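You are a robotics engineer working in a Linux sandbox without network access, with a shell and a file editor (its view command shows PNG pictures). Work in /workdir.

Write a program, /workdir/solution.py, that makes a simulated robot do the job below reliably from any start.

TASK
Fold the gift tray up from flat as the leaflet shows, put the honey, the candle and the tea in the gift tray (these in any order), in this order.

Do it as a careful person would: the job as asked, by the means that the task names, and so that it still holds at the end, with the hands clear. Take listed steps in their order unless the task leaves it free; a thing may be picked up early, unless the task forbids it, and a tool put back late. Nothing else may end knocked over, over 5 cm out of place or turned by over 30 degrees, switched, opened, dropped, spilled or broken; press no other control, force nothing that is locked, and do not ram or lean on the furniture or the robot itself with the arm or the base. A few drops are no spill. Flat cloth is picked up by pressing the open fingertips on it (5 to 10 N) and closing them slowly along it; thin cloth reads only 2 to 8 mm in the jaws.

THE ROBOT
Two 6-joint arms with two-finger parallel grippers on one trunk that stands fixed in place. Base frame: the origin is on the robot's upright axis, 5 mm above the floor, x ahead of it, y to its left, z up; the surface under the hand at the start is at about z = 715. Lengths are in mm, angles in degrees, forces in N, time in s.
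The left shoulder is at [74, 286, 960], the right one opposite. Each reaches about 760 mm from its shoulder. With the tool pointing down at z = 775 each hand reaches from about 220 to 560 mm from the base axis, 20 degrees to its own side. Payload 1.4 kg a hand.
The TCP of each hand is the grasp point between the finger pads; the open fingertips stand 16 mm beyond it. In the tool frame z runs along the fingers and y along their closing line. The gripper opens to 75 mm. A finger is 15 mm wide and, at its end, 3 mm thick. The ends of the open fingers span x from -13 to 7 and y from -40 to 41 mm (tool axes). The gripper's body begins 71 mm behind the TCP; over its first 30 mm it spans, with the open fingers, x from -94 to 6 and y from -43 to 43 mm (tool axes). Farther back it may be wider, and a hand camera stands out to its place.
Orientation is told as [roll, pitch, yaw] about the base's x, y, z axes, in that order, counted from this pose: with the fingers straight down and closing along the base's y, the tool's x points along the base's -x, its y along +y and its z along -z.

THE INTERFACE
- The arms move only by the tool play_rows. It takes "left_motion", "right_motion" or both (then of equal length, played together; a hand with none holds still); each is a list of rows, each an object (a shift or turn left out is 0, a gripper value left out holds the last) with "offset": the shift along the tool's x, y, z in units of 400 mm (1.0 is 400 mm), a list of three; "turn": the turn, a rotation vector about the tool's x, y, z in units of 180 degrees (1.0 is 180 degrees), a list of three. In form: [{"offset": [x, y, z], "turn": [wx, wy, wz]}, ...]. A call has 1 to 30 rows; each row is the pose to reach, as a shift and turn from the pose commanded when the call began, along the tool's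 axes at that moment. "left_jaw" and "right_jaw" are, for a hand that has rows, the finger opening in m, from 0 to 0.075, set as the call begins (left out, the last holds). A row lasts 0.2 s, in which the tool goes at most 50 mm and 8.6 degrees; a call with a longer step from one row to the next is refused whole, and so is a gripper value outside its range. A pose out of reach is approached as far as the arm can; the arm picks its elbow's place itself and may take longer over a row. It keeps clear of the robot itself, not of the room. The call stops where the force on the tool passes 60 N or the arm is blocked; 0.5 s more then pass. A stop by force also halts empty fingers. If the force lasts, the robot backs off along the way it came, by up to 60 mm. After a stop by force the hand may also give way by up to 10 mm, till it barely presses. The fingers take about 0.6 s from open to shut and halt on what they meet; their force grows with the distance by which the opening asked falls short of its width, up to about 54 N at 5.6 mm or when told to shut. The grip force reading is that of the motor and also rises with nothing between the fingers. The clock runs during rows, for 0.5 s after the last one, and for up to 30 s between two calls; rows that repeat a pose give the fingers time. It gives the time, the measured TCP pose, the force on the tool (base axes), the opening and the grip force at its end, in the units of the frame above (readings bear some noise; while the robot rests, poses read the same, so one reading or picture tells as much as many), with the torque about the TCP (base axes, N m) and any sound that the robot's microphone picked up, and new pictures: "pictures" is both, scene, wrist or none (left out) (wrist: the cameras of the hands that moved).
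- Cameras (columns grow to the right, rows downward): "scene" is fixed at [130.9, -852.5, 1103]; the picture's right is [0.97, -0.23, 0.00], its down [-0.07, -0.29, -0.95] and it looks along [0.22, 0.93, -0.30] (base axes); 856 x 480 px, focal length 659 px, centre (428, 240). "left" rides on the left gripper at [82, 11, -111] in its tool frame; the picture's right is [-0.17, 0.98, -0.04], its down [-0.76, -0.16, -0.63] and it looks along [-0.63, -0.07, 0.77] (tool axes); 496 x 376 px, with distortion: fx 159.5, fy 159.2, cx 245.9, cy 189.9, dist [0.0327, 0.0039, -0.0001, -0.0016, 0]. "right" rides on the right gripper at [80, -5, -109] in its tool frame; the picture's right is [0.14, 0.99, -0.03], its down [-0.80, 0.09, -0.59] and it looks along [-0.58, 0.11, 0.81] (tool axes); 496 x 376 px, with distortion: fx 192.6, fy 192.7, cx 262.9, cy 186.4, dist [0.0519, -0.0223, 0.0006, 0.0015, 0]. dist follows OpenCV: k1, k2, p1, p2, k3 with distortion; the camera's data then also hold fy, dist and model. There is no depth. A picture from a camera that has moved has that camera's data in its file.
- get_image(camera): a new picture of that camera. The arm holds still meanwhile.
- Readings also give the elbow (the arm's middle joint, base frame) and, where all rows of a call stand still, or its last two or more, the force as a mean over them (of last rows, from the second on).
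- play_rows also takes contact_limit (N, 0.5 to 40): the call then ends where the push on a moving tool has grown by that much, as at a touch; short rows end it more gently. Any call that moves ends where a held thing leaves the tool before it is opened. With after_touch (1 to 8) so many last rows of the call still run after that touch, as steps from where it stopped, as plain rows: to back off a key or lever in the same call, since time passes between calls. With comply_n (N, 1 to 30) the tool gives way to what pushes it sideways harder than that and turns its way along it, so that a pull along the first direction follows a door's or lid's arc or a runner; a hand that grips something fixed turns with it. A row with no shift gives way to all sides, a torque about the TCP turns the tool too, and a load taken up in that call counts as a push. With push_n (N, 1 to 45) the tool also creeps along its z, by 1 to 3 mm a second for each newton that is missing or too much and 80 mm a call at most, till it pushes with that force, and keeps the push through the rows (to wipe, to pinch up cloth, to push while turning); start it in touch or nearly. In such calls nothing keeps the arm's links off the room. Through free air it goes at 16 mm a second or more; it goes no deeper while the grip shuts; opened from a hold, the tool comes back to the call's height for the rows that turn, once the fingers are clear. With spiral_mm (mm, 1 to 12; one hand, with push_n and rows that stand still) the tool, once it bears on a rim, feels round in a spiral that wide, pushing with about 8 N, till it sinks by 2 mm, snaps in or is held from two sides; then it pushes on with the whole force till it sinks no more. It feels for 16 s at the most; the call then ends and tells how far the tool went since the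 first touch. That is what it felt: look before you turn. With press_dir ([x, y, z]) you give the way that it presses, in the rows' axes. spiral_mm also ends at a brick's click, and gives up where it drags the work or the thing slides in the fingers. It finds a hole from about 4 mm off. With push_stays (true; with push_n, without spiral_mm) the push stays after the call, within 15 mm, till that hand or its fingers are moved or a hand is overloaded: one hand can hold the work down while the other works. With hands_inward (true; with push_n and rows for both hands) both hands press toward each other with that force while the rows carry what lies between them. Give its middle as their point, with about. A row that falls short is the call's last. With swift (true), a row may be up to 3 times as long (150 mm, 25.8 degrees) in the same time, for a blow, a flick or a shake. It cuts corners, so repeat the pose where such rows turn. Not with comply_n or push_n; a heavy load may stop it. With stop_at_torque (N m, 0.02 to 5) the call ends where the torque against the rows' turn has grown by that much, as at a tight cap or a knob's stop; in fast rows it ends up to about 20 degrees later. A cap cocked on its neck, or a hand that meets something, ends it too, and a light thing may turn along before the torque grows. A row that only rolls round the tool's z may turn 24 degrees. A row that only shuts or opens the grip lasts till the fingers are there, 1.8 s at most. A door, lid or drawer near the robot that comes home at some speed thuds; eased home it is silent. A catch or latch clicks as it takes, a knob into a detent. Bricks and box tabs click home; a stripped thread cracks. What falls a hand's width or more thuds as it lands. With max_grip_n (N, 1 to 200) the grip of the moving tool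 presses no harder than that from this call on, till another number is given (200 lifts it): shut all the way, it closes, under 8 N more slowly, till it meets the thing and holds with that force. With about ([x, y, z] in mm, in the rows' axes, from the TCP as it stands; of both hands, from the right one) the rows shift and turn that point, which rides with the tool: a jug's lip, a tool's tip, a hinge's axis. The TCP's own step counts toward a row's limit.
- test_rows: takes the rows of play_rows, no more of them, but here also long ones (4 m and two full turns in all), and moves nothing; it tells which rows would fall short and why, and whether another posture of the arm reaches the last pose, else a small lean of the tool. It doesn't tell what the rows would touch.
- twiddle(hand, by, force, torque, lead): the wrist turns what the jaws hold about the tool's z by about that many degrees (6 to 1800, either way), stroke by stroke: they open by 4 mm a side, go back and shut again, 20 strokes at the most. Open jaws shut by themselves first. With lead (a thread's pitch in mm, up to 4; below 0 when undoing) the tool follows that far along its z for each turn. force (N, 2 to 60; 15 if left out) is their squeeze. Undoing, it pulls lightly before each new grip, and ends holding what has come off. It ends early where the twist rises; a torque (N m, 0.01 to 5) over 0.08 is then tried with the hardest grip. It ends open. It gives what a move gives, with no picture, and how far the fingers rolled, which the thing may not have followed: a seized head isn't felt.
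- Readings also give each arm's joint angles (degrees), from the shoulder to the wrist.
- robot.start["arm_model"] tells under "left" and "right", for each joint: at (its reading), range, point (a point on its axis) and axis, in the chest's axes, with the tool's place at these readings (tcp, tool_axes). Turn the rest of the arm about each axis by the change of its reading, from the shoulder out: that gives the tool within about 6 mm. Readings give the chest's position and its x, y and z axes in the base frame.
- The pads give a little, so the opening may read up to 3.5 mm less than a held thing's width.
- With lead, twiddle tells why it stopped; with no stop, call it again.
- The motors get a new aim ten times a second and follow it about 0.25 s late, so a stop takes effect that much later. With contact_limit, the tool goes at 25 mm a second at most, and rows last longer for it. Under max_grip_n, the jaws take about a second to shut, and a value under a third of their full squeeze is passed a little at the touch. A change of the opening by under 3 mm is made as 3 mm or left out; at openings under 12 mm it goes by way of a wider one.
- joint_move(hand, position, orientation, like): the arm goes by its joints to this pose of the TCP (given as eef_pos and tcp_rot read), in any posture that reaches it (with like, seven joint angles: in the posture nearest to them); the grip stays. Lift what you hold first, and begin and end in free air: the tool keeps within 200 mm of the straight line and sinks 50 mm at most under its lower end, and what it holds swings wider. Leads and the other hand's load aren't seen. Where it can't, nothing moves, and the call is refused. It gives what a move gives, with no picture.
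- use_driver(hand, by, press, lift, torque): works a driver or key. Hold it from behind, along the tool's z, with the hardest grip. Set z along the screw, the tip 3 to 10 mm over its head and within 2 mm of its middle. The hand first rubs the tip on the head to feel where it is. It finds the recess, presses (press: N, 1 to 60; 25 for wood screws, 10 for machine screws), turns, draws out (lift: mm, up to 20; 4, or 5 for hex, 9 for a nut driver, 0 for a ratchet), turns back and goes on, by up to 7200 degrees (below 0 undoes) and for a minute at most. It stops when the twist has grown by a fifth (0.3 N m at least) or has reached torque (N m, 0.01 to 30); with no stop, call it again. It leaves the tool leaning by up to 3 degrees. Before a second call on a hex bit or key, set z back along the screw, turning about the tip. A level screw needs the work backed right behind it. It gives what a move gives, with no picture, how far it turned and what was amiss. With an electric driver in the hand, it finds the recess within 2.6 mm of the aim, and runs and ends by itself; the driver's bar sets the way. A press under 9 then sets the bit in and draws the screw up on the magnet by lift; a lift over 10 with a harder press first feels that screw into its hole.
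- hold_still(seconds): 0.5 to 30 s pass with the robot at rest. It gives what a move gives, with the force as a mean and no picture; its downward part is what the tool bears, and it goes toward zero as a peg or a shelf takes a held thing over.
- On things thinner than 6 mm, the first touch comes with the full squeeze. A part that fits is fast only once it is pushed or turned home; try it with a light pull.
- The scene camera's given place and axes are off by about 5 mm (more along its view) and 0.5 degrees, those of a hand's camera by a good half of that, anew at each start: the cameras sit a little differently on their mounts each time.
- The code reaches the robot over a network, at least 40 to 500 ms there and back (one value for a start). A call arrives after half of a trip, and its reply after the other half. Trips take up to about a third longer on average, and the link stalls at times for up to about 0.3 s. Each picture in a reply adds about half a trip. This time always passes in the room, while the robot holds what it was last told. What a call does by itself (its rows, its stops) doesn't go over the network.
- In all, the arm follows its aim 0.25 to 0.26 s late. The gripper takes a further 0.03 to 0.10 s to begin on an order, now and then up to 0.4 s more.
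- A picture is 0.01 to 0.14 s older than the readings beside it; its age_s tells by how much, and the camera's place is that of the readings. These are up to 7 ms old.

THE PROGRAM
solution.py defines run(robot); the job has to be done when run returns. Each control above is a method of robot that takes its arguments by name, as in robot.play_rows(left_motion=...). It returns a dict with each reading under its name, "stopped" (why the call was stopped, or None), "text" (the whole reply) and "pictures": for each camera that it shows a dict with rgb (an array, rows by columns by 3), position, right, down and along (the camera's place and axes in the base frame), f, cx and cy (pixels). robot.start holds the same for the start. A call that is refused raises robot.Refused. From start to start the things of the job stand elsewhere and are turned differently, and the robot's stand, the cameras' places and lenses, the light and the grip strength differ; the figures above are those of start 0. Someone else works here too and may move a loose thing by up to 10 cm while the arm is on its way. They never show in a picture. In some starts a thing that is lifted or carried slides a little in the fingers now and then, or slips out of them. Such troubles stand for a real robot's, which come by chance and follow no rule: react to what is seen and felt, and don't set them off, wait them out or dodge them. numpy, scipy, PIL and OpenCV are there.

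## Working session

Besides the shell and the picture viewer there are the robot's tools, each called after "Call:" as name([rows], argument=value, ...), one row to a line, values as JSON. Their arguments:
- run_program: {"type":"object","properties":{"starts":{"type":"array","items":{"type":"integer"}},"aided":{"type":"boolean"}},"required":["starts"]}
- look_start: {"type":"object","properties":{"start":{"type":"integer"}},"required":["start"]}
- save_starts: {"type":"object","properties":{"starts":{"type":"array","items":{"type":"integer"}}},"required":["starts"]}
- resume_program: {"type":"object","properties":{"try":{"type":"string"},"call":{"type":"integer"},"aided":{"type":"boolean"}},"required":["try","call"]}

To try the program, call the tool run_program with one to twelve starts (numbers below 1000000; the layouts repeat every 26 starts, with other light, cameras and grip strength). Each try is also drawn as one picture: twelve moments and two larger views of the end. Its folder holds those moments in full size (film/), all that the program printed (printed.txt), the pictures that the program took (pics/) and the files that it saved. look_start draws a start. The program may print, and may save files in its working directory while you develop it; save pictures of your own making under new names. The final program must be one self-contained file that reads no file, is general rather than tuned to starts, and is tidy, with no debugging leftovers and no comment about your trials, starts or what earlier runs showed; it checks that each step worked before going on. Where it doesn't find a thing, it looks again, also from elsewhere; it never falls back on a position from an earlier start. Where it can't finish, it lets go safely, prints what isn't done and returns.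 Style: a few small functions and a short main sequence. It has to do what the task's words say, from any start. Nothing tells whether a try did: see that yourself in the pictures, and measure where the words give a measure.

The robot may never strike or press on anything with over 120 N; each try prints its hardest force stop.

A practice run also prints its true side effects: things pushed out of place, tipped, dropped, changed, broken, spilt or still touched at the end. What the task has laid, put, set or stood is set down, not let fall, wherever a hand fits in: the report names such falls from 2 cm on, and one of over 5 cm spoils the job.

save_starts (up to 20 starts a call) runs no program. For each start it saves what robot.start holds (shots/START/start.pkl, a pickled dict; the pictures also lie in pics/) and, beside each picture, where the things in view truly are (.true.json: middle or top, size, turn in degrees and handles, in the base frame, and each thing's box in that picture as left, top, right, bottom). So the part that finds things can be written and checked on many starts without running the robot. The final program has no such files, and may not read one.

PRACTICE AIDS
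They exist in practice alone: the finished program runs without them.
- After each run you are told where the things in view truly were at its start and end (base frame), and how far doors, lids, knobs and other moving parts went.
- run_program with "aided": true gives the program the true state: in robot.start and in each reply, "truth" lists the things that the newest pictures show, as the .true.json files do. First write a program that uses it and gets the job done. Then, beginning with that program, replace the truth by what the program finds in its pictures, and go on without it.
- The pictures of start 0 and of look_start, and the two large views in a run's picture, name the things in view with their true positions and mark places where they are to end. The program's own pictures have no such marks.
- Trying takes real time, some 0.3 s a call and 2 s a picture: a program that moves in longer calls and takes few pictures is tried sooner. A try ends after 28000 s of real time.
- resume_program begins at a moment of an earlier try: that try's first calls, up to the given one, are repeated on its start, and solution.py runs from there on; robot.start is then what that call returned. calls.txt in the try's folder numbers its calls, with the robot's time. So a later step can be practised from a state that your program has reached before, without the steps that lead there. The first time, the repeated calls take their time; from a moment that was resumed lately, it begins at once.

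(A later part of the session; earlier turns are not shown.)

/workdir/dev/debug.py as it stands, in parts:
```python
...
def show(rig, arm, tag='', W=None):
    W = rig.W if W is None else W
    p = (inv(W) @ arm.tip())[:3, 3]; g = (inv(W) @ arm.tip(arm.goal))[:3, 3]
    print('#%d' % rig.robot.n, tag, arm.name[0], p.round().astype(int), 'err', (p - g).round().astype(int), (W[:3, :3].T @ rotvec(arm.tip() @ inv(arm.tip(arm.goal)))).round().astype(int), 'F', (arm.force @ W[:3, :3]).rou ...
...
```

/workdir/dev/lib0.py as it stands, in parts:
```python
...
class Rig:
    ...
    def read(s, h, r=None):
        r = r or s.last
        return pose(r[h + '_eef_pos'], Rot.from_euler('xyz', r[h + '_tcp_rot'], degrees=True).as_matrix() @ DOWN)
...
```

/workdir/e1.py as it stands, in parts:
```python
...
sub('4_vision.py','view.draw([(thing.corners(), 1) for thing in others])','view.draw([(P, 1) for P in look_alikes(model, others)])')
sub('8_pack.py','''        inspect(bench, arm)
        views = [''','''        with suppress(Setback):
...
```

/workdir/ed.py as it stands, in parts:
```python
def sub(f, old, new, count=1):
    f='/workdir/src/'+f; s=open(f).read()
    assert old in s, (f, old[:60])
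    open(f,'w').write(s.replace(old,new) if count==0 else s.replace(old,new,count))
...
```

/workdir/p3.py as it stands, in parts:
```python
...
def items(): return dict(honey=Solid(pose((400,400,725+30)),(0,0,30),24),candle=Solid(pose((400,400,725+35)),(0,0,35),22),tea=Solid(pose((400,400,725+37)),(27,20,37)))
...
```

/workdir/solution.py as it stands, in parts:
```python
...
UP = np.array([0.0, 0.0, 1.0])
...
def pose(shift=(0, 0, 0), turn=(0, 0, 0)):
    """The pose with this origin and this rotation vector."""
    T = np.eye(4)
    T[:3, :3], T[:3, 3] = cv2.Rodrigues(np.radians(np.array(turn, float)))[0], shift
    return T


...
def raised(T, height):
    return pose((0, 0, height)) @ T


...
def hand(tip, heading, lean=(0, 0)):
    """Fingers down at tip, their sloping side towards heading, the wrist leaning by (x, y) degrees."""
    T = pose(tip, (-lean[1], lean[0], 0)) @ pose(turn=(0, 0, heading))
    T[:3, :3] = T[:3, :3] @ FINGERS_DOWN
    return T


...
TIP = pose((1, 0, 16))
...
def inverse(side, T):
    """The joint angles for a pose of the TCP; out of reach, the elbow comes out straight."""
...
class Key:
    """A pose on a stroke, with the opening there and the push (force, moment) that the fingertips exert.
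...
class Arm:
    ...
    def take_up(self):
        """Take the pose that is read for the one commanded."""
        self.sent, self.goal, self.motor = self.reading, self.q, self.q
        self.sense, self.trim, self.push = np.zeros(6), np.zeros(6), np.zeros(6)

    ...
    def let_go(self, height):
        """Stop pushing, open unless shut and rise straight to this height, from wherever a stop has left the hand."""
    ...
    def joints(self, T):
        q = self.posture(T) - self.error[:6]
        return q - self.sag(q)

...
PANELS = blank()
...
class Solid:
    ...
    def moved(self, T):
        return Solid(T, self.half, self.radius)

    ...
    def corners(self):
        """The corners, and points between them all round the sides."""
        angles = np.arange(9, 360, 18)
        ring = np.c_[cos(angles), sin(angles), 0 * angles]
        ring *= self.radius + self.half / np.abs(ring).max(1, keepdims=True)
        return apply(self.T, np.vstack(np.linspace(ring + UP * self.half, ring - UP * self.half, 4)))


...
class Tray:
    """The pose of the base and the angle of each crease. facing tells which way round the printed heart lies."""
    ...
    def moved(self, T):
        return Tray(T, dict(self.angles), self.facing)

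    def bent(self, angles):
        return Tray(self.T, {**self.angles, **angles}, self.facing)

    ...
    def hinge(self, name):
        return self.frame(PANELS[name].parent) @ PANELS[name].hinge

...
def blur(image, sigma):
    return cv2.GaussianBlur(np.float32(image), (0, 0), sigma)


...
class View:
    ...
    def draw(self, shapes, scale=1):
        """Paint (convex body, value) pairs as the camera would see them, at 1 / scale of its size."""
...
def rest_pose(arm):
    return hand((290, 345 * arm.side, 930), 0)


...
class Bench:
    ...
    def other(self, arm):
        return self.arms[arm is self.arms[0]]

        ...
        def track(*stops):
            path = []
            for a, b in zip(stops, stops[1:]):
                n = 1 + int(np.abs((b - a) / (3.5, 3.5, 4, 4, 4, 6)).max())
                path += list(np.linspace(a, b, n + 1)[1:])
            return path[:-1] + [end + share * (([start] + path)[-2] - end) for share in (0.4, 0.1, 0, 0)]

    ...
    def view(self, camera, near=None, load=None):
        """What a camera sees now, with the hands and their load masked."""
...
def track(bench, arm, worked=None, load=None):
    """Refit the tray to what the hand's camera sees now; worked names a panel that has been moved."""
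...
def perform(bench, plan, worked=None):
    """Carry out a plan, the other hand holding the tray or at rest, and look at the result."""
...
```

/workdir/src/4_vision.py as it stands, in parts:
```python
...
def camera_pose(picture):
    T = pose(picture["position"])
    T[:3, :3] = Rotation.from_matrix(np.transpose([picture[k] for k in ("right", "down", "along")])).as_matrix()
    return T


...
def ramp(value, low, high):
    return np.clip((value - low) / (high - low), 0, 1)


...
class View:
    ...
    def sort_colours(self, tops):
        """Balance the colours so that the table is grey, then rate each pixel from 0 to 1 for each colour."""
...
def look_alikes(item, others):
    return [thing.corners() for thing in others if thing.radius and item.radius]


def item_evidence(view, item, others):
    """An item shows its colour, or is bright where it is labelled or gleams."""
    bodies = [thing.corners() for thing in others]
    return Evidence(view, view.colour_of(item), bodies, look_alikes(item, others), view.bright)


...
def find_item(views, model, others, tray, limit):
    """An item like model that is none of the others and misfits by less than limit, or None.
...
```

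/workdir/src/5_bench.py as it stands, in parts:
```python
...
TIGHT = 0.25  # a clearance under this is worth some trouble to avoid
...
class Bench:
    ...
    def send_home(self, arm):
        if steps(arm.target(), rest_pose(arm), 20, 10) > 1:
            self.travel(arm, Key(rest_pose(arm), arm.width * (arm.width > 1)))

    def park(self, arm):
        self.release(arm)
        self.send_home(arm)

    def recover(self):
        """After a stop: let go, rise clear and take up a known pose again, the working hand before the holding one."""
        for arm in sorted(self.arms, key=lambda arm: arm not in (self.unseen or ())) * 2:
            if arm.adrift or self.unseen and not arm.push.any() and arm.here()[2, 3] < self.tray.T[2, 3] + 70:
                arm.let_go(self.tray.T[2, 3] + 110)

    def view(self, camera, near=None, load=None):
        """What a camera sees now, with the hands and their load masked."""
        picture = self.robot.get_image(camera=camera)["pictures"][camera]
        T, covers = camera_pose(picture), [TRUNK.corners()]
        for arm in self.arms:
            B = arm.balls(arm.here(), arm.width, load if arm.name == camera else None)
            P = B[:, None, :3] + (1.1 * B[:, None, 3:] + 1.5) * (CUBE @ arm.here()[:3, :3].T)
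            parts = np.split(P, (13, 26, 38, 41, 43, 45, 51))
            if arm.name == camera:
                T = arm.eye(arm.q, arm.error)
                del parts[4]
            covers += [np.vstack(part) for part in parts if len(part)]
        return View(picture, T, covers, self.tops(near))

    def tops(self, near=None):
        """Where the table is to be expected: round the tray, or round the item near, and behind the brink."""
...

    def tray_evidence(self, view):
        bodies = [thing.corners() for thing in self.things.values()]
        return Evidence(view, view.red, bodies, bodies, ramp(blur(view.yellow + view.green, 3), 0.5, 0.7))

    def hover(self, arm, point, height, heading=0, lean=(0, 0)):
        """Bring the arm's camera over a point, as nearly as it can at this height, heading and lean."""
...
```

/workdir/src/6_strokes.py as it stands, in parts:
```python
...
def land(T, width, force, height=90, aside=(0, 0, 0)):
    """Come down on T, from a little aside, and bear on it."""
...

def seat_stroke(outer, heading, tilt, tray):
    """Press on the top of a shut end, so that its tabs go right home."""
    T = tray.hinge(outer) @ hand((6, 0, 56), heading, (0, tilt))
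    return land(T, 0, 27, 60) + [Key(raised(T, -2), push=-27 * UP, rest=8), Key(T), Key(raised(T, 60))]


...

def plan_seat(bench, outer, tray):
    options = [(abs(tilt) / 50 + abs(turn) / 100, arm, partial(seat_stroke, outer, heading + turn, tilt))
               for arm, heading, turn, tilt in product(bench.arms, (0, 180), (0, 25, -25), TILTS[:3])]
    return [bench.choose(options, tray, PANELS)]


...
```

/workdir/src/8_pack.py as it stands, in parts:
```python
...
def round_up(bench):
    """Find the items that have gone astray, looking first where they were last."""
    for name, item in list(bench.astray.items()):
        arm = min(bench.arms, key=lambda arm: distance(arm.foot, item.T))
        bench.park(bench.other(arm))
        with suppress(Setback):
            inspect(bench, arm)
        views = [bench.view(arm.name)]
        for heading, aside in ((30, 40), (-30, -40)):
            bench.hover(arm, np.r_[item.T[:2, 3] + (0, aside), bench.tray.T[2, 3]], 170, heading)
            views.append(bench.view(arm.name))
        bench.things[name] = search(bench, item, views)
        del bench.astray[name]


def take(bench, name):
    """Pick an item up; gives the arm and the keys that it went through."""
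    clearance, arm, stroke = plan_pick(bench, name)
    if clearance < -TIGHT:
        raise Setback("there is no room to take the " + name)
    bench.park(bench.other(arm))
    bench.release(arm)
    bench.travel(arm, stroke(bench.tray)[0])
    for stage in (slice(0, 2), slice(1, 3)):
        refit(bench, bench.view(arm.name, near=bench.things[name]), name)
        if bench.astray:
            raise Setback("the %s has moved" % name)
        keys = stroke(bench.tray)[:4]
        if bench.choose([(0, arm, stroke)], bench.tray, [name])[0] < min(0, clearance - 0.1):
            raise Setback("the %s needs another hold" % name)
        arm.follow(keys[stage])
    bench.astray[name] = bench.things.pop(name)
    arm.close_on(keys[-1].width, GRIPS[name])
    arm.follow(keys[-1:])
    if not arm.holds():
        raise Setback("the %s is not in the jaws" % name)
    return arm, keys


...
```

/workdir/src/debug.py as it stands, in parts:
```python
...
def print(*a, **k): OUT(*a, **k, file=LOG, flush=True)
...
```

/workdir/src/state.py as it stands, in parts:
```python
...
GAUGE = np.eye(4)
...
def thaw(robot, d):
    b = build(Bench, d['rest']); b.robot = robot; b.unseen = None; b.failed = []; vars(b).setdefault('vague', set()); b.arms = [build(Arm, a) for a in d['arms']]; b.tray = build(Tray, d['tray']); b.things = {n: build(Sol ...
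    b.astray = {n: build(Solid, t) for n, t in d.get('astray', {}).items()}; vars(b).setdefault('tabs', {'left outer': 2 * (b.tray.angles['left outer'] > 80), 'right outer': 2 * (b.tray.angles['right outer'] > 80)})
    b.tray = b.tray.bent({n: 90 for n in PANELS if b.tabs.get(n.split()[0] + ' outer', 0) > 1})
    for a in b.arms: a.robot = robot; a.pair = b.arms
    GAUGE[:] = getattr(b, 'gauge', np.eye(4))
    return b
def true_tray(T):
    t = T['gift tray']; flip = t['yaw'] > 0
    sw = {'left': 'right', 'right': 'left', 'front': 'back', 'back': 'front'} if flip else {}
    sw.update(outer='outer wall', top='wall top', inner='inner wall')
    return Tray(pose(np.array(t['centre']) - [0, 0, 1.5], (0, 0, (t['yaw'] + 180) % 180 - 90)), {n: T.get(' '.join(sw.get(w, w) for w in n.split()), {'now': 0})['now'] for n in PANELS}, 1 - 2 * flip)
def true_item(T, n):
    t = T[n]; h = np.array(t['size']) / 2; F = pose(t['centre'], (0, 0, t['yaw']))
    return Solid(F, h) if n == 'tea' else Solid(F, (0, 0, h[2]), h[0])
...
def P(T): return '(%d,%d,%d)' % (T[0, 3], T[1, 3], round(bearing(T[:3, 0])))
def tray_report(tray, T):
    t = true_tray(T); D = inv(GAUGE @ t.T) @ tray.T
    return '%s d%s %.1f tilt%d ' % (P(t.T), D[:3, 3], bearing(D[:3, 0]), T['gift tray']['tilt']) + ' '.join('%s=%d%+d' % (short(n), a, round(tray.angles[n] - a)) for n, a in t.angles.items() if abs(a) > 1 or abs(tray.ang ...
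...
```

View /tmp/m96.png

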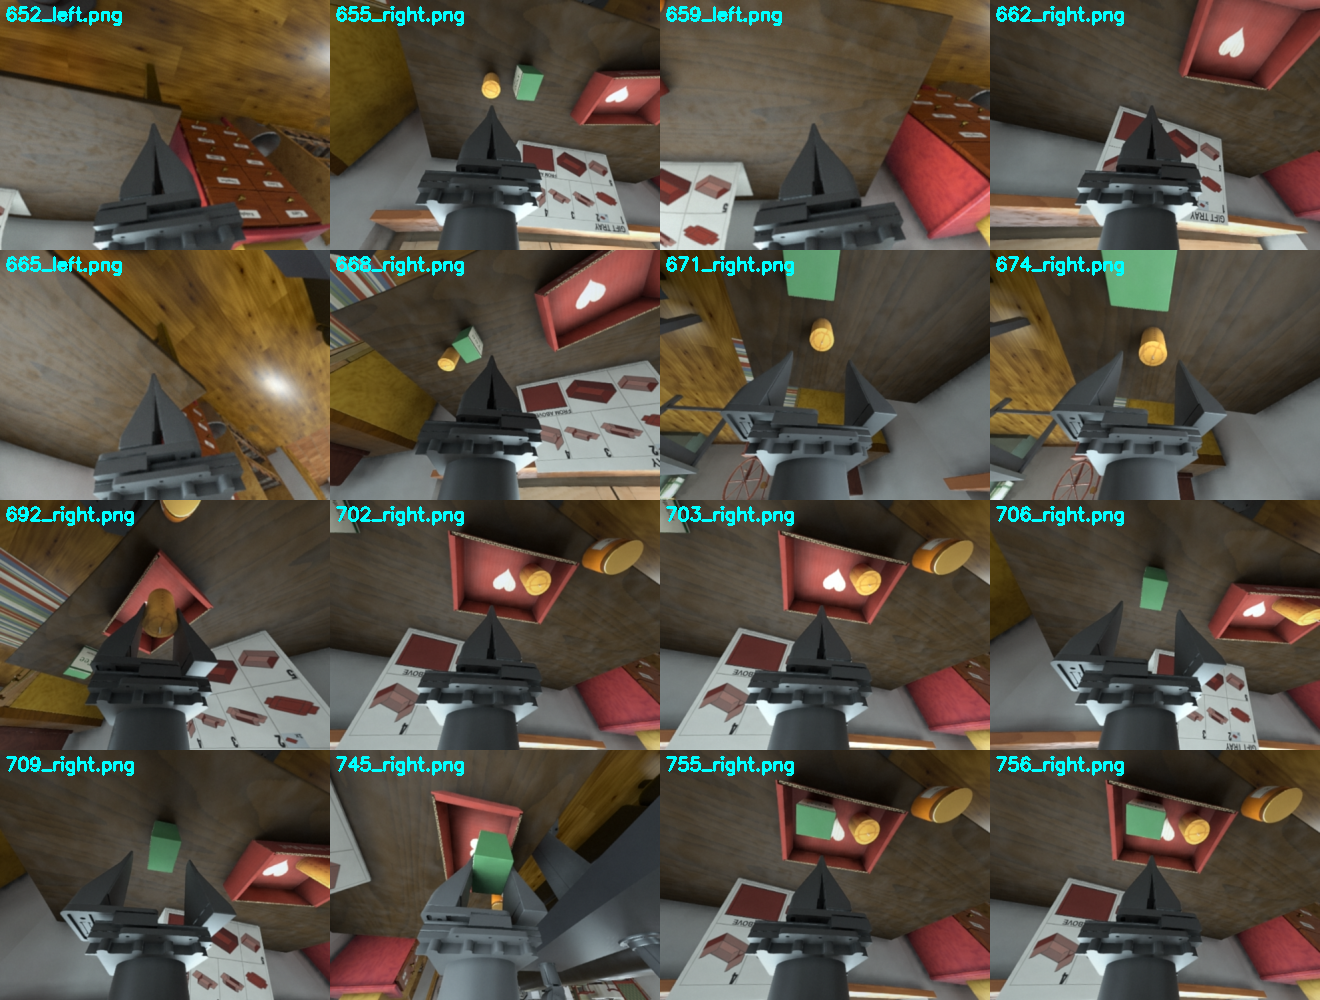

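```bash
cd /workdir && sed -n '/^def item_evidence/,$p' src/4_vision.py; sed -n '/^class View/,/^def tray_misfit/p' src/4_vision.py | head -150; grep -n "^JAR\|^CARTON" src/*.py
python3 -c "
import cv2, numpy as np, glob, os
fs=sorted(glob.glob('runs/151_start96/pics/*.png'), key=lambda f:int(os.path.basename(f).split('_')[0]))[-22:-16]
ims=[]
for f in fs:
    im=cv2.imread(f); cv2.putText(im,os.path.basename(f),(5,20),0,0.6,(255,255,0),2); ims.append(im)
cv2.imwrite('/tmp/m96.png',np.vstack([np.hstack(ims[i:i+3]) for i in range(0,6,3)]))
"
```

```text
def item_evidence(view, item, others):
    """An item shows its colour, or is bright where it is labelled or gleams."""
    bodies = [thing.corners() for thing in others]
    return Evidence(view, view.colour_of(item), bodies, look_alikes(item, others), view.bright)


def item_miss(evidence, item, scale):
    """All of the colour has to lie on the item and all of its top has to show it; its sides may be labelled or dark."""
    P = item.corners()
    whole, top = (evidence.miss([(points, 1)], scale) for points in (P, P[P[:, 2] > P[:, 2].max() - 5]))
    return np.minimum(whole, 0.3 * whole) + 0.7 * np.maximum(top, 0)


def fit_item(evidences, item, loose):
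    """Fit an item's place and turn, and if loose the size of a standing one; gives the item and its misfit."""
    def changed(x):
        grown = np.r_[x, 0, 0, 0][3:6] / 2
        T = footing @ pose((x[0], x[1], grown[2]), (0, 0, 3 * x[2] * (not item.round()))) @ inv(footing) @ item.T
        return Solid(T, item.half + UP * grown, item.radius + grown[0]) if item.radius else Solid(T, item.half + grown)

    def miss(x, scale):
        return np.concatenate([item_miss(e, changed(x), scale) for e in evidences]) / len(evidences) ** 0.5

    footing = item.footing()
    item = changed(refine(miss, (30, 30, 10, 2, 0.7, 3)[:6 if loose else 3], (4, 2, 1)))
    return item, np.median([misfit(e.view, [(item.corners(), 1)], item_miss(e, item, 2)) for e in evidences])


def plainness(views, item):
    """The share of an item that shows its own colour in these views."""
    masks = [view.draw([(item.corners(), 1)]) * (1 - view.hidden) for view in views]
    coloured = sum((mask * view.colour_of(item)).sum() for mask, view in zip(masks, views))
    return coloured / sum(mask.sum() for mask in masks)


def find_item(views, model, others, tray, limit):
    """An item like model that is none of the others and misfits by less than limit, or None.

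    A new one stands upright and is of unknown size; one that has been seen before may lie on its side.
    """
    def colour(view):
        return view.colour_of(model) * (1 - view.draw([(P, 1) for P in look_alikes(model, others)]))

    def error(guess, scale=2):
        return sum(norm(item_miss(e, guess, scale)) ** 2 for e in evidences)

    def fitted(posture, foot):
        for _ in range(2):
            guess = min((model.postures(pose(foot, (0, 0, a)))[posture] for a in range(0, 180, 20)), key=error)
            fit = fit_item(evidences, guess, new)
            foot = fit[0].footing()[:3, 3]
        return fit

    z, new = tray.T[2, 3], model in (JAR, CARTON)
    votes = mean_map(views, colour, z + np.array([20, 40, 55]))
    score = (blur(votes, 2) - 2 * blur(votes, 14)) * (norm(GRID, axis=2) < 850)
    for _ in range(4):
        cell = np.unravel_index(score.argmax(), score.shape)
        body = model.postures(pose((*GRID[cell], z)))[0].corners()
        evidences = [item_evidence(view, model, others) for view in views if view.shows(body).mean() > 0.6]
        if score[cell] > (0.2 if new else 0.08) and evidences:
            fits = [fitted(posture, (*GRID[cell], z)) for posture in range(1 if new else 2 if model.radius else 3)]
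            item, share = min(fits, key=lambda fit: error(fit[0], 1))
            sized = np.abs(item.half - model.half).max() * new < 10 and abs(item.radius - model.radius) < 6
            if share < limit and sized:
                return item
        score[norm(GRID - GRID[cell], axis=2) < 50] = 0
    return None


class View:
    """An undistorted picture from the pose T. covers hide parts of it; the patches tops are mostly table and card."""

    def __init__(self, picture, T, covers, tops):
        self.T = T
        self.K = np.array([[picture["f"], 0, picture["cx"] - 0.5],
                           [0, picture.get("fy", picture["f"]), picture["cy"] - 0.5], [0, 0, 1]])
        rgb, distortion = np.float32(picture["rgb"]), np.float64(picture.get("dist", [0] * 5))
        rgb = cv2.undistort(np.dstack([rgb, np.ones_like(rgb[..., 0])]), self.K, distortion)
        self.rgb, self.size = rgb[..., :3], np.array(rgb.shape[1::-1])
        self.hidden = np.maximum(rgb[..., 3] < 0.99, self.draw([(P, 1) for P in covers]))
        self.sort_colours(tops)

    def sort_colours(self, tops):
        """Balance the colours so that the table is grey, then rate each pixel from 0 to 1 for each colour."""
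        top = self.draw([(P, 1) for P in tops]) > self.hidden
        top |= top.sum() < 2000
        red = redness(self.rgb)
        table = top & (red < max(0.6 * np.percentile(red[top], 90), np.percentile(red[top], 10), 0.17))
        self.balanced = self.rgb * np.float32(65 / (1 + np.median(self.rgb[table], axis=0)))
        r, g, b = cv2.split(self.balanced)
        red = redness(self.balanced)
        self.red = ramp(red / np.median(np.r_[red[top & (red > 0.1)], [0.25] * 200]), 0.2, 0.8)
        self.green = ramp(greenness(self.rgb), 0.04, 0.1)
        self.yellow = ramp(((r + g) / 2 - b) / (g + 80), 0.12, 0.26) * (1 - self.red) * (1 - self.green)
        self.bright = ramp(g, 90, 125) * (1 - self.red)

    def colour_of(self, item):
        """The round items are yellow and the box is green."""
        return self.yellow if item.radius else self.green

    def pixels(self, P):
        return (P / np.maximum(P[..., 2:], 1)) @ self.K[:2].T

    def draw(self, shapes, scale=1):
        """Paint (convex body, value) pairs as the camera would see them, at 1 / scale of its size."""
        size, M = self.size // scale, inv(self.T)
        canvas = np.zeros(3 * size[::-1], np.uint8)
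        for points, value in shapes:
            P = apply(M, points)
            if P[:, 2].min() < 5:
                a, b = P[P[:, 2] >= 5][:, None], P[P[:, 2] < 5]
                P = np.vstack([a[:, 0], *(a + (b - a) * (a[..., 2:] - 5) / (a[..., 2:] - b[:, 2:]))])
            if len(P):
                corners = np.int32((self.pixels(P) + 0.5) * 24 / scale - 3.5)
                cv2.fillConvexPoly(canvas, cv2.convexHull(corners), int(255 * value), shift=3)
        return cv2.resize(canvas, size.tolist(), interpolation=cv2.INTER_AREA) / np.float32(255)

    def shows(self, points):
        """How far each point is in sight, from 0 to 1."""
        uv = np.float32(np.clip(self.pixels(apply(inv(self.T), points)), -9, 9999))
        return cv2.remap(np.float32(1 - self.hidden), uv[None], None, cv2.INTER_LINEAR)[0]

    def overhead(self, image, z):
        """The image laid out on the level z of the grid, and where that is in sight."""
        P = apply(inv(self.T), np.dstack([GRID, np.full(GRID.shape[:2], z)]))
        seen = np.float32(np.dstack([image * (1 - self.hidden), 1 - self.hidden]))
        return cv2.remap(seen, np.float32(np.clip(self.pixels(P), -9, 9999)), None, cv2.INTER_LINEAR)


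class Evidence:
    """What a view says about where a thing shows: not where it is hidden, nor where look-alikes are."""

    def __init__(self, view, seen, hidden, alike, maybe=0):
        self.view = view
        low = seen * (1 - view.hidden) * (1 - view.draw([(P, 1) for P in alike]))
        high = np.minimum(1, seen + maybe + view.hidden + view.draw([(P, 1) for P in hidden]))
        self.bounds = {s: [blur(cv2.resize(np.float32(b), (view.size // s).tolist(), interpolation=cv2.INTER_AREA), 1)
                           for b in (low, high)] for s in (1, 2, 4, 8)}

    def miss(self, shapes, scale):
        drawn = blur(self.view.draw(shapes, scale), 1)
        return (drawn - np.clip(drawn, *self.bounds[scale])).ravel()


def refine(miss, spread, scales):
    """The changes (mm or degrees, expected within spread) that make miss(changes, scale) least, coarse to fine."""
    x, prior = np.zeros(len(spread)), 6 / np.square(spread)
    for scale in scales:
        for _ in range(6):
            J = np.array([miss(x + d, scale) - miss(x - d, scale) for d in np.eye(len(x)) * scale / 2]) / scale
            step = np.linalg.solve(J @ J.T + np.diag(prior), J @ miss(x, scale) + prior * x)
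            x -= step
            if np.abs(step).max() < 0.25 * scale:
                break
    return x


def tray_miss(evidence, tray, scale):
    return evidence.miss(tray.shapes(evidence.view.T[:3, 3]), scale)


def best_tray(evidence, trays, scale):
    return min(trays, key=lambda tray: norm(tray_miss(evidence, tray, scale)))


def fit_tray(evidence, tray, spread, creases, scales):
    """Fit the tray's pose and the creases, each given with its spread."""
    def changed(x):
        return tray.moved(tray.T @ twist(x)).bent({n: tray.angles[n] + d for n, d in zip(creases, x[6:])})

    return changed(refine(lambda x, s: tray_miss(evidence, changed(x), s), [*spread, *creases.values()], scales))


def seek_creases(evidence, tray, name):
    """The likeliest angles of a panel that has been worked on and of those that hang on it."""
    if "outer" in name:
        grid = product(range(0, 101, 10), range(0, 91, 15), (0, 30, 60, 90, 110))
    elif "ear" in name:
        grid = product(range(-50, 125, 4))
    else:  # a hard crease bends a wall's ears back
        grid = [(a, b, b) for a in range(0, 105, 4) for b in range(0, -49 if a > 75 else -1, -8)]
    return best_tray(evidence, (tray.bent(dict(zip(family(name), angles))) for angles in grid), 2)


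def seek_tray(evidence, tray, reach, swivel):
    """The tray's likeliest place within this shift and turn."""
    shifts, turns = np.arange(-reach, reach + 1, 30), np.arange(-swivel, swivel + 1, 15)
    return best_tray(evidence, (tray.moved(tray.T @ pose((x, y, 0), (0, 0, a)))
                                for x, y, a in product(shifts, shifts, turns)), 8)


def misfit(view, shapes, miss):
    """The share of a thing's image and its near surround that disagrees with the picture."""
    drawn = view.draw(shapes, 2)
    in_sight = 1 - cv2.resize(np.float32(view.hidden), drawn.shape[::-1])
    return np.square(miss)[blur(drawn, 3).ravel() > 0.02].sum() / (1 + (drawn * in_sight).sum())


def tray_misfit(evidence, tray):
src/4_vision.py:5:JAR, CARTON = Solid(np.eye(4), (0, 0, 33), 23), Solid(np.eye(4), (27.5, 20, 37.5))
```

View /tmp/m96.png

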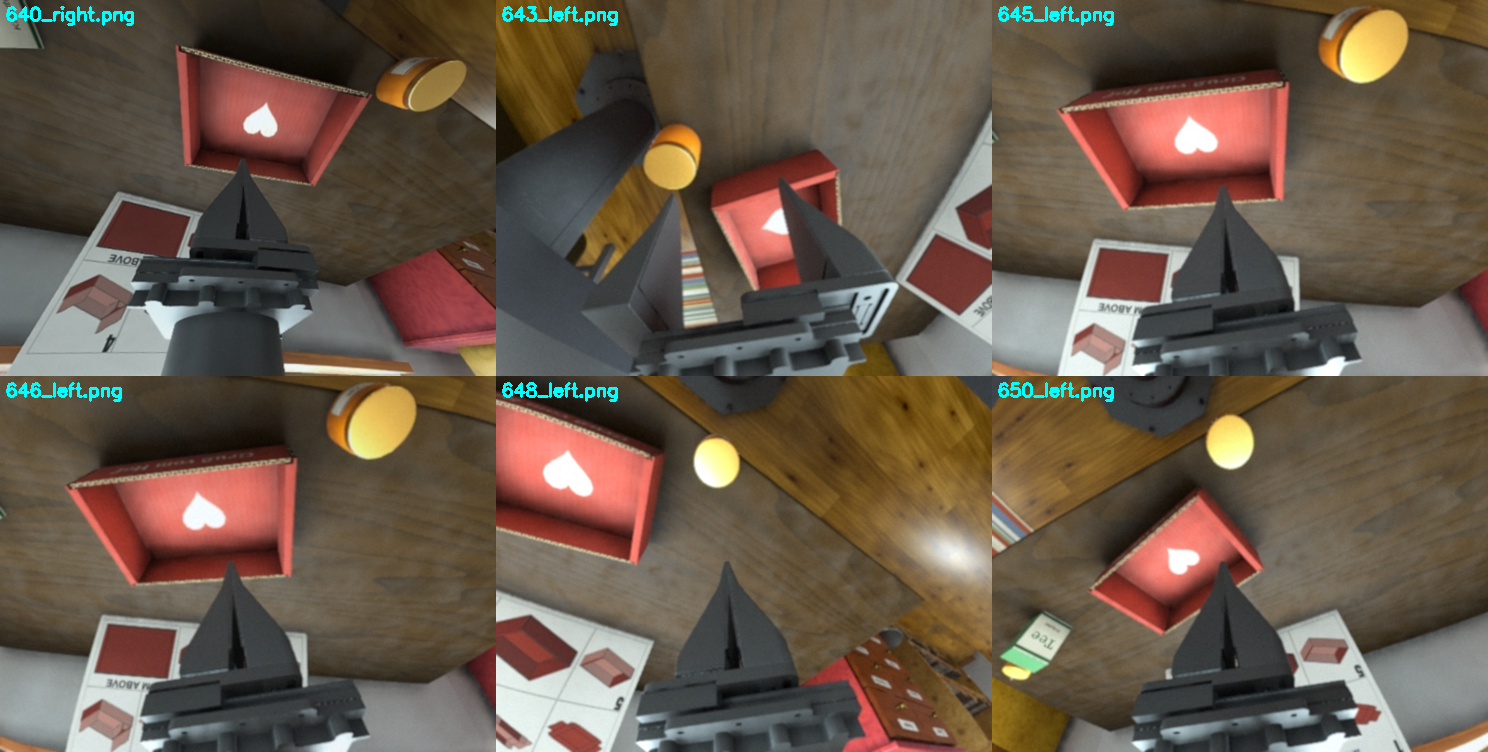

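```bash
cd /workdir && cat > dev/find96.py <<'E'
import sys, json, glob, os
exec(open('solution.py').read().split('\n\nHELP = ')[0]); exec(open('src/state.py').read())
d, n, T = pickle.load(open('runs/151_start96/s700.pkl', 'rb'))
class R:
    def get_image(s, camera): return {'pictures': {camera: s.p}}
b = thaw(R(), d); b.vague = set()
b.tray = Tray(GAUGE @ pose((395, -119, 720.5)), dict.fromkeys(PANELS, 90), b.tray.facing)
def load(name, w=0):
    f = 'runs/151_start96/pics/%s.png' % name; p = json.load(open(f[:-3] + 'json')); p['rgb'] = cv2.imread(f)[..., ::-1].copy(); b.robot.p = p
    a = b.arms['right' in name]; a.q = a.goal = inverse(a.side, camera_pose(p) @ inv(a.mount) @ inv(TIP)); a.width = w
    o = b.other(a); o.q = o.goal = o.joints(rest_pose(o)); return a
track(b, load('645_left'))
names = '646_left 648_left 650_left 652_left 655_right 659_left 662_right 665_left 668_right'.split()
views = [b.view(load(n).name) for n in names]
item = b.things.pop('honey'); print(b.brink, P(item.T), P(b.tray.T))
fit0 = fit_item
def fit_item(*a):
    r = fit0(*a); print('  fit', P(r[0].T), '%.1f %.2f' % (r[0].T[2, 2], r[1]), len(a[0])); return r
if __name__ == '__main__':
    for k in (3, 9):
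        t0 = time.time(); s = find_item(views[:k], item, list(b.things.values()), b.tray, 0.15); print(k, s and P(s.T), '%.1f s' % (time.time() - t0))
    true = item.moved(pose((311 + GAUGE[0, 3], 45 + GAUGE[1, 3], item.T[2, 3])))
    vs = [b.view(load('643_left', 75).name, near=true), b.view(load('640_right').name, near=true)] + views[:3]
    for v in vs: fit_item([item_evidence(v, true, b.things.values())], true, False)
    cv2.imwrite('/tmp/y96.png', cv2.resize(np.vstack([np.hstack([np.clip(v.balanced[..., ::-1], 0, 255) for v in vs]), np.hstack([np.dstack([v.yellow * 255] * 3) for v in vs])]), None, fx=0.6, fy=0.6, interpolation=cv2.INTER_AREA))
E
python3 dev/find96.py; sed -n 1,30p src/4_vision.py; sed -n '/^def mean_map/,/^def find_leaflet/p;/^def look_alikes/,/^def item_evidence/p' src/4_vision.py; ls dev
```

```text
[   1.    -0.2    0.  -309.6] (354,37,80) (392,-109,1)
  fit (291,61,80) 1.0 0.25 3
  fit (293,59,80) 1.0 0.19 3
  fit (290,78,117) 0.0 0.21 3
  fit (290,79,120) 0.0 0.20 3
  fit (234,-50,60) 1.0 0.36 1
  fit (233,-52,100) 1.0 0.37 1
  fit (232,-52,42) 0.0 0.32 1
  fit (231,-56,58) 0.0 0.32 1
  fit (231,-60,160) 1.0 0.41 1
  fit (231,-55,80) 1.0 0.39 1
  fit (227,-66,87) 0.0 0.35 1
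  fit (229,-60,61) 0.0 0.33 1
  fit (187,-57,80) 1.0 0.27 1
  fit (187,-58,120) 1.0 0.27 1
  fit (192,-60,7) 0.0 0.33 1
  fit (194,-59,2) 0.0 0.33 1
3 None 2.6 s
  fit (291,61,80) 1.0 0.25 3
  fit (293,59,80) 1.0 0.19 3
  fit (290,78,117) 0.0 0.21 3
  fit (290,79,120) 0.0 0.20 3
  fit (175,-401,60) 1.0 0.15 1
  fit (175,-400,100) 1.0 0.15 1
  fit (177,-403,62) 0.0 0.12 1
  fit (178,-402,62) 0.0 0.12 1
9 (178,-402,62) 1.9 s
  fit (302,49,0) 1.0 0.12 1
  fit (303,47,0) 1.0 0.05 1
  fit (301,52,0) 1.0 0.07 1
  fit (285,64,0) 1.0 0.29 1
  fit (298,52,0) 1.0 0.08 1
# ---------------------------------------------------------------- seeing

CELL = 5
GRID = np.dstack(np.mgrid[50:900:CELL, -700:700:CELL])
JAR, CARTON = Solid(np.eye(4), (0, 0, 33), 23), Solid(np.eye(4), (27.5, 20, 37.5))


def camera_pose(picture):
    T = pose(picture["position"])
    T[:3, :3] = Rotation.from_matrix(np.transpose([picture[k] for k in ("right", "down", "along")])).as_matrix()
    return T


def blur(image, sigma):
    return cv2.GaussianBlur(np.float32(image), (0, 0), sigma)


def ramp(value, low, high):
    return np.clip((value - low) / (high - low), 0, 1)


def redness(rgb):
    r, g, b = cv2.split(rgb)
    return (r - g - 0.7 * np.maximum(g - b, 0)) / (r + 80)


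def greenness(rgb):
    r, g, b = cv2.split(rgb)
    return (g - np.maximum(r, b)) / (g + 80)

def mean_map(views, colour, heights):
    """How much of the colour the views show, on average, over each cell of the grid."""
    total = sum(view.overhead(colour(view), z) for view in views for z in heights) / len(heights)
    return total[..., 0] / (total[..., 1] + 0.5)


def find_leaflet(views, tray):
def look_alikes(item, others):
    return [thing.corners() for thing in others if thing.radius and item.radius]


def item_evidence(view, item, others):
core.py
debug.py
e.py
e1.py
e10.py
e11.py
e12.py
e13.py
e14.py
e15.py
e16.py
e2.py
e3.py
e4.py
e5.py
e6.py
e7.py
e8.py
e9.py
exp_again.py
exp_ends.py
exp_jaw.py
exp_loop.py
exp_n1.py
exp_n2.py
exp_n3.py
exp_n4.py
exp_n5.py
exp_n6.py
exp_pack.py
exp_seat.py
exp_short.py
exp_tea.py
exp_tea2.py
exp_tea3.py
exp_tea4.py
exp_tea5.py
exp_tea6.py
exp_topple.py
exp_wall.py
exp_wall3.py
exp_wall4.py
exp_walls.py
exp_wring.py
find96.py
flat.py
lib0.py
model.py
p1.py
p2.py
plan.py
rebuild.py
room96.py
upright.py
vis0.py
[ WARN:0@5.933] global loadsave.cpp:1063 imwrite_ Unsupported depth image for selected encoder is fallbacked to CV_8U.
```

View /tmp/y96.png

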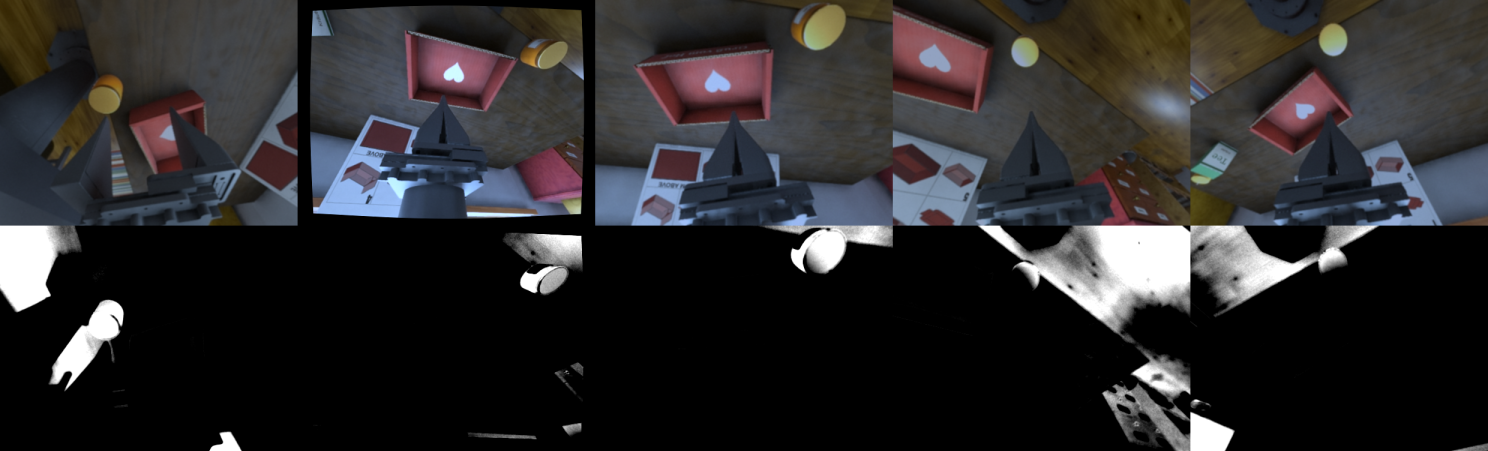

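```bash
cd /workdir && cat > dev/floor.py <<'E'
import sys, json, glob, os
exec(open('solution.py').read().split('\n\nHELP = ')[0]); exec(open('src/state.py').read())
class R:
    def get_image(s, camera): return {'pictures': {camera: s.p}}
seen = set()
fs = sorted(glob.glob('runs/*/record.pkl'), key=lambda f: -int(f.split('/')[1].split('_')[0]))
for f in fs:
    k = int(f.split('start')[1].split('/')[0])
    if k in seen or k % 2 != int(sys.argv[1]) or int(f.split('/')[1].split('_')[0]) < 95: continue
    rec = pickle.load(open(f, 'rb'))
    rec = [r for r in rec if r['truth'] and r['camera'] != 'scene' and r['state']['rest'].get('brink') is not None and not r['load']]
    if len(rec) < 25: continue
    seen.add(k); out = dict(top=[], side=[], floor=[], floor90=[])
    for r in rec[::3]:
        b = thaw(R(), r['state']); b.robot.p = dict(r['picture'], rgb=cv2.imread(os.path.dirname(f) + '/v%04d.png' % r['n'])[..., ::-1].copy())
        v = b.view(r['camera']); val = v.balanced[..., 0]; whole = 0
        for n in ('honey', 'candle'):
            if n not in r['truth']: continue
            s = true_item(r['truth'], n); s.T = GAUGE @ s.T; C = s.corners()
            top, body = v.draw([(C[:20], 1)]), v.draw([(C, 1)]); whole = whole + body
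            for key, m in (('top', blur(top, 2) > 0.9), ('side', (blur(body, 2) > 0.9) & (blur(top, 2) < 0.1) & (v.yellow > 0.5))):
                m = m & (v.hidden < 0.1)
                if m.sum() > 60: out[key].append(np.median(val[m]))
        F = np.array([(x, y, b.tray.T[2, 3]) for x, y in product((0, 500), (-700, 700))]); F -= np.outer(np.maximum(0, F @ b.brink[:3] + b.brink[3]), b.brink[:3])
        m = (v.draw([(F, 1)]) > 0.9) & (blur(whole + 0 * val, 5) < 0.02) & (v.yellow > 0.5) & (v.hidden < 0.1)
        if m.sum() > 500: out['floor'].append(np.median(val[m])); out['floor90'].append(np.percentile(val[m], 90))
    print(k, ' '.join('%s %s' % (key, np.percentile(x, (5, 50, 95)).astype(int)) for key, x in out.items() if x), flush=True)
E
(timeout 100 python3 dev/floor.py 0 > /tmp/f0.txt 2>&1 &) ; timeout 100 python3 dev/floor.py 1 > /tmp/f1.txt 2>&1; sleep 3; cat /tmp/f0.txt /tmp/f1.txt | head -50
```

```text
76 top [ 88 116 166] side [ 68  94 140] floor [44 53 78] floor90 [ 47  61 100]
56 top [ 92 136 159] side [ 63  80 102] floor [42 56 99] floor90 [ 47  64 112]
58 top [115 130 143] side [62 74 93] floor [45 51 74] floor90 [53 65 85]
52 top [159 173 199] side [ 75 100 176] floor [52 62 94] floor90 [ 63  76 117]
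60 top [134 194 231] side [ 88 129 148] floor [ 62  93 102] floor90 [ 79 110 114]
54 top [154 167 204] side [ 53  97 110] floor [61 89 97] floor90 [ 70 107 119]
44 top [110 155 203] side [ 67  99 149] floor [48 62 96] floor90 [ 58  74 106]
48 top [127 146 176] side [ 63  92 123] floor [48 56 79] floor90 [57 73 90]
46 top [109 136 150] side [50 78 88] floor [41 46 69] floor90 [49 53 82]
42 top [130 141 202] side [ 68  90 121] floor [70 75 80] floor90 [77 85 93]
36 top [137 165 191] side [ 77  98 130] floor [52 62 95] floor90 [ 73  83 125]
28 top [161 190 213] side [ 91 127 168] floor [ 57  88 103] floor90 [ 68 104 114]
32 top [130 164 186] side [ 76 101 128] floor [51 59 94] floor90 [ 58  80 110]
34 top [105 172 228] side [ 65 133 149] floor [ 58  87 118] floor90 [ 69 100 173]
30 top [126 164 186] side [ 66 109 136] floor [ 52  57 101] floor90 [ 60  69 120]
20 top [104 112 129] side [ 66  85 121] floor [56 56 57] floor90 [59 59 61]
50 top [ 78 100 132] side [ 47  77 102] floor [49 55 79] floor90 [55 66 92]
40 top [124 162 195] side [ 52  92 118] floor [45 61 86] floor90 [ 50  70 102]
26 top [127 158 181] side [52 70 95] floor [ 59  93 112] floor90 [ 68 102 124]
38 top [124 158 179] side [ 65  90 106] floor [ 49  58 108] floor90 [ 55  80 146]
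89 top [104 131 187] side [ 55  84 126] floor [40 57 80] floor90 [49 67 91]
85 top [ 99 119 131] side [ 62  81 100] floor [43 48 81] floor90 [50 60 95]
81 top [112 112 112] side [ 87 134 156] floor [39 57 78] floor90 [47 69 90]
79 top [ 86 121 154] side [ 70 105 110] floor [38 64 80] floor90 [51 75 95]
65 top [115 146 169] side [ 61  69 112] floor [50 68 87] floor90 [ 56  85 104]
67 top [104 141 158] side [ 61  77 143] floor [41 64 76] floor90 [46 73 85]
53 top [106 136 158] side [ 54 100 114] floor [57 63 83] floor90 [65 73 92]
55 top [117 135 147] side [ 55  89 114] floor [46 54 84] floor90 [52 71 94]
57 top [110 139 145] side [ 65  75 116] floor [45 56 83] floor90 [55 68 97]
43 top [136 164 203] side [ 76  95 138] floor [43 53 93] floor90 [ 53  66 112]
59 top [117 130 148] side [ 58  79 101] floor [53 73 85] floor90 [62 93 97]
47 top [121 157 183] side [ 67  93 116] floor [36 81 91] floor90 [ 55  95 111]
41 top [135 174 202] side [ 71  98 172] floor [53 67 95] floor90 [ 63  91 118]
51 top [ 99 150 156] side [ 77  98 132] floor [59 63 98] floor90 [ 68  77 115]
37 top [108 130 168] side [ 65  90 131] floor [45 61 77] floor90 [50 69 86]
49 top [117 149 176] side [ 61  93 120] floor [57 72 89] floor90 [ 65  81 102]
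39 top [107 152 179] side [ 69  93 118] floor [36 64 97] floor90 [ 48  78 128]
29 top [ 98 136 148] side [ 69  94 134] floor [42 59 91] floor90 [ 49  68 121]
35 top [121 149 165] side [ 81 100 135] floor [43 67 86] floor90 [ 67  79 100]
31 top [118 154 167] side [ 78  89 138] floor [50 52 83] floor90 [57 60 97]
33 top [102 139 151] side [ 61  72 109] floor [41 50 73] floor90 [48 70 86]
27 top [103 131 181] side [ 60  99 140] floor [55 83 97] floor90 [ 63  92 115]
45 top [134 189 219] side [ 57 106 149] floor [53 74 92] floor90 [ 64  85 104]
```

```bash
cd /workdir && PYTHONPATH=. python3 - <<'E'
from ed import *
sub('4_vision.py', '''    """An undistorted picture from the pose T. covers hide parts of it; the patches tops are mostly table and card."""

    def __init__(self, picture, T, covers, tops):''', '''    """An undistorted picture from the pose T.

    covers hide parts of it; the patches tops are mostly table and card; in the patches drops the floor may show.
    """

    def __init__(self, picture, T, covers, tops, drops):''')
sub('4_vision.py', '''        self.sort_colours(tops)

''', '''        self.beyond = self.draw([(P, 1) for P in drops])
        self.sort_colours(tops)

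''')
sub('4_vision.py', '''        self.bright = ramp(g, 90, 125) * (1 - self.red)
''', '''        self.bright = ramp(g, 90, 125) * (1 - self.red)
        self.floor = self.yellow * self.beyond * ramp(r, 120, 90)
''')
sub('4_vision.py', '''        """The round items are yellow and the box is green."""
        return self.yellow if item.radius else self.green''', '''        """The round items are of a brighter yellow than the floor, and the box is green."""
        return self.yellow - self.floor if item.radius else self.green''')
sub('4_vision.py', "look_alikes(item, others), view.bright)", "look_alikes(item, others), view.bright + view.floor)")
sub('5_bench.py', "self.tops(near))", "self.tops(near), self.drops())")
sub('5_bench.py', '''    def tray_evidence(self, view):''', '''    def drops(self):
        """Where the table may have ended: before the brink."""
        if self.brink is None:
            return []
        P = np.array(list(product((-400, 900), (-1200, 1200), [self.tray.T[2, 3]])))
        return [P - np.outer(np.maximum(0, P @ self.brink[:3] + self.brink[3]), self.brink[:3])]

    def tray_evidence(self, view):''')
sub('8_pack.py', '''            bench.hover(arm, np.r_[item.T[:2, 3] + (0, aside), bench.tray.T[2, 3]], 170, heading)
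            views.append(bench.view(arm.name))
''', '''            with suppress(Setback):
                bench.hover(arm, np.r_[item.T[:2, 3] + (0, aside), bench.tray.T[2, 3]], 170, heading)
                views.append(bench.view(arm.name))
''')
sub('8_pack.py', '''    if clearance < -TIGHT:
''', '''    if clearance < -TIGHT:  # it may have been seen wrongly
        bench.astray[name] = bench.things.pop(name)
''')
sub('6_strokes.py', '''def seat_stroke(outer, heading, tilt, tray):
    """Press on the top of a shut end, so that its tabs go right home."""
    T = tray.hinge(outer) @ hand((6, 0, 56), heading, (0, tilt))
    return land(T, 0, 27, 60) + [Key(raised(T, -2), push=-27 * UP, rest=8), Key(T), Key(raised(T, 60))]
''', '''def seat_stroke(outer, inset, force, heading, tilt, tray):
    """Press on the top of an upright end, so that its tabs go right home."""
    T = tray.hinge(outer) @ hand((inset, 0, 56), heading, (0, tilt))
    return land(T, 0, force, 60) + [Key(raised(T, -2), push=-force * UP, rest=8), Key(T), Key(raised(T, 60))]
''')
sub('6_strokes.py', '''def plan_seat(bench, outer, tray):
    options = [(abs(tilt) / 50 + abs(turn) / 100, arm, partial(seat_stroke, outer, heading + turn, tilt))''', '''def plan_seat(bench, outer, tray, inset=6, force=27):
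    options = [(abs(tilt) / 50 + abs(turn) / 100, arm, partial(seat_stroke, outer, inset, force, heading + turn, tilt))''')
E
sh mk.sh final; python3 dev/find96.py 2>&1 | tail -22
cat > dev/refits.py <<'E'
import sys, json, glob, os
exec(open('solution.py').read().split('\n\nHELP = ')[0]); exec(open('src/state.py').read())
class R:
    def get_image(s, camera): return {'pictures': {camera: s.p}}
fs = sorted(glob.glob('runs/*/record.pkl'), key=lambda f: -int(f.split('/')[1].split('_')[0])); n = 0
for f in fs:
    if int(f.split('/')[1].split('_')[0]) < 95: continue
    for r in pickle.load(open(f, 'rb')):
        name = r.get('item')
        if name not in r['truth'] or name not in r['state']['things'] or r['state']['rest'].get('brink') is None: continue
        b = thaw(R(), r['state']); b.robot.p = dict(r['picture'], rgb=cv2.imread(os.path.dirname(f) + '/v%04d.png' % r['n'])[..., ::-1].copy())
        item = b.things.pop(name); v = b.view(r['camera'], near=item if 'take' in r['by'] else None); n += 1
        if (blur(v.draw([(item.corners(), 1)]), 8) * v.floor).sum() < 3: continue
        new = fit_item([item_evidence(v, item, b.things.values())], item, False); v.floor = v.floor * 0
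        old = fit_item([item_evidence(v, item, b.things.values())], item, False); t = GAUGE @ true_item(r['truth'], name).T
        print(f.split('/')[1], r['n'], name, 'old', (old[0].T - t)[:2, 3], '%.2f' % old[1], 'new', (new[0].T - t)[:2, 3], '%.2f' % new[1], flush=True)
print(n)
E
cp solution.py /tmp/sol_final.py; sed -i "s#open('solution.py')#open('/tmp/sol_final.py')#" dev/refits.py; (timeout 900 python3 dev/refits.py > /tmp/refits.txt 2>&1 &)
cat > dev/exp_s91.py <<'E'

def experiment(b):
    t = true_tray(b.robot.truth); t.T = GAUGE @ t.T; b.tray = t.bent({n: 90 for n in PANELS if 'right' in n}); b.tabs['right outer'] = 2
    print('state', tray_report(b.tray, b.robot.truth))
    b.things['honey'], b.things['candle'] = b.things['candle'], b.things['honey']
    for a in b.arms: a.adrift = True
    b.arms[0].let_go(0); b.arms[1].take_up(); b.send_home(b.arms[0])
    b.recover()
    for a in b.arms: b.park(a)
    for inset, force in ((6, 27), (10, 27), (13, 27), (3, 27), (9, 42), (12, 42)):
        if sum(a.clicks for a in b.arms) < 2:
            perform(b, plan_seat(b, 'left outer', b.tray, inset, force), 'left outer')
E
sh mk.sh 0 151_start91/s654 dev/exp_s91.py
```

```text
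[ WARN:0@2.663] global loadsave.cpp:1063 imwrite_ Unsupported depth image for selected encoder is fallbacked to CV_8U.
[   1.    -0.2    0.  -309.6] (354,37,80) (392,-109,1)
  fit (304,52,20) 1.0 0.00 3
  fit (304,52,140) 1.0 0.00 3
  fit (297,61,17) 0.0 0.08 3
  fit (301,63,158) 0.0 0.07 3
3 (304,52,140) 0.7 s
  fit (304,52,20) 1.0 0.00 3
  fit (304,52,140) 1.0 0.00 3
  fit (297,61,17) 0.0 0.08 3
  fit (301,63,158) 0.0 0.07 3
9 (304,52,140) 0.8 s
  fit (303,49,0) 1.0 0.00 1
  fit (303,47,0) 1.0 0.01 1
  fit (305,51,0) 1.0 0.01 1
  fit (304,53,0) 1.0 0.00 1
  fit (303,51,0) 1.0 0.00 1
```

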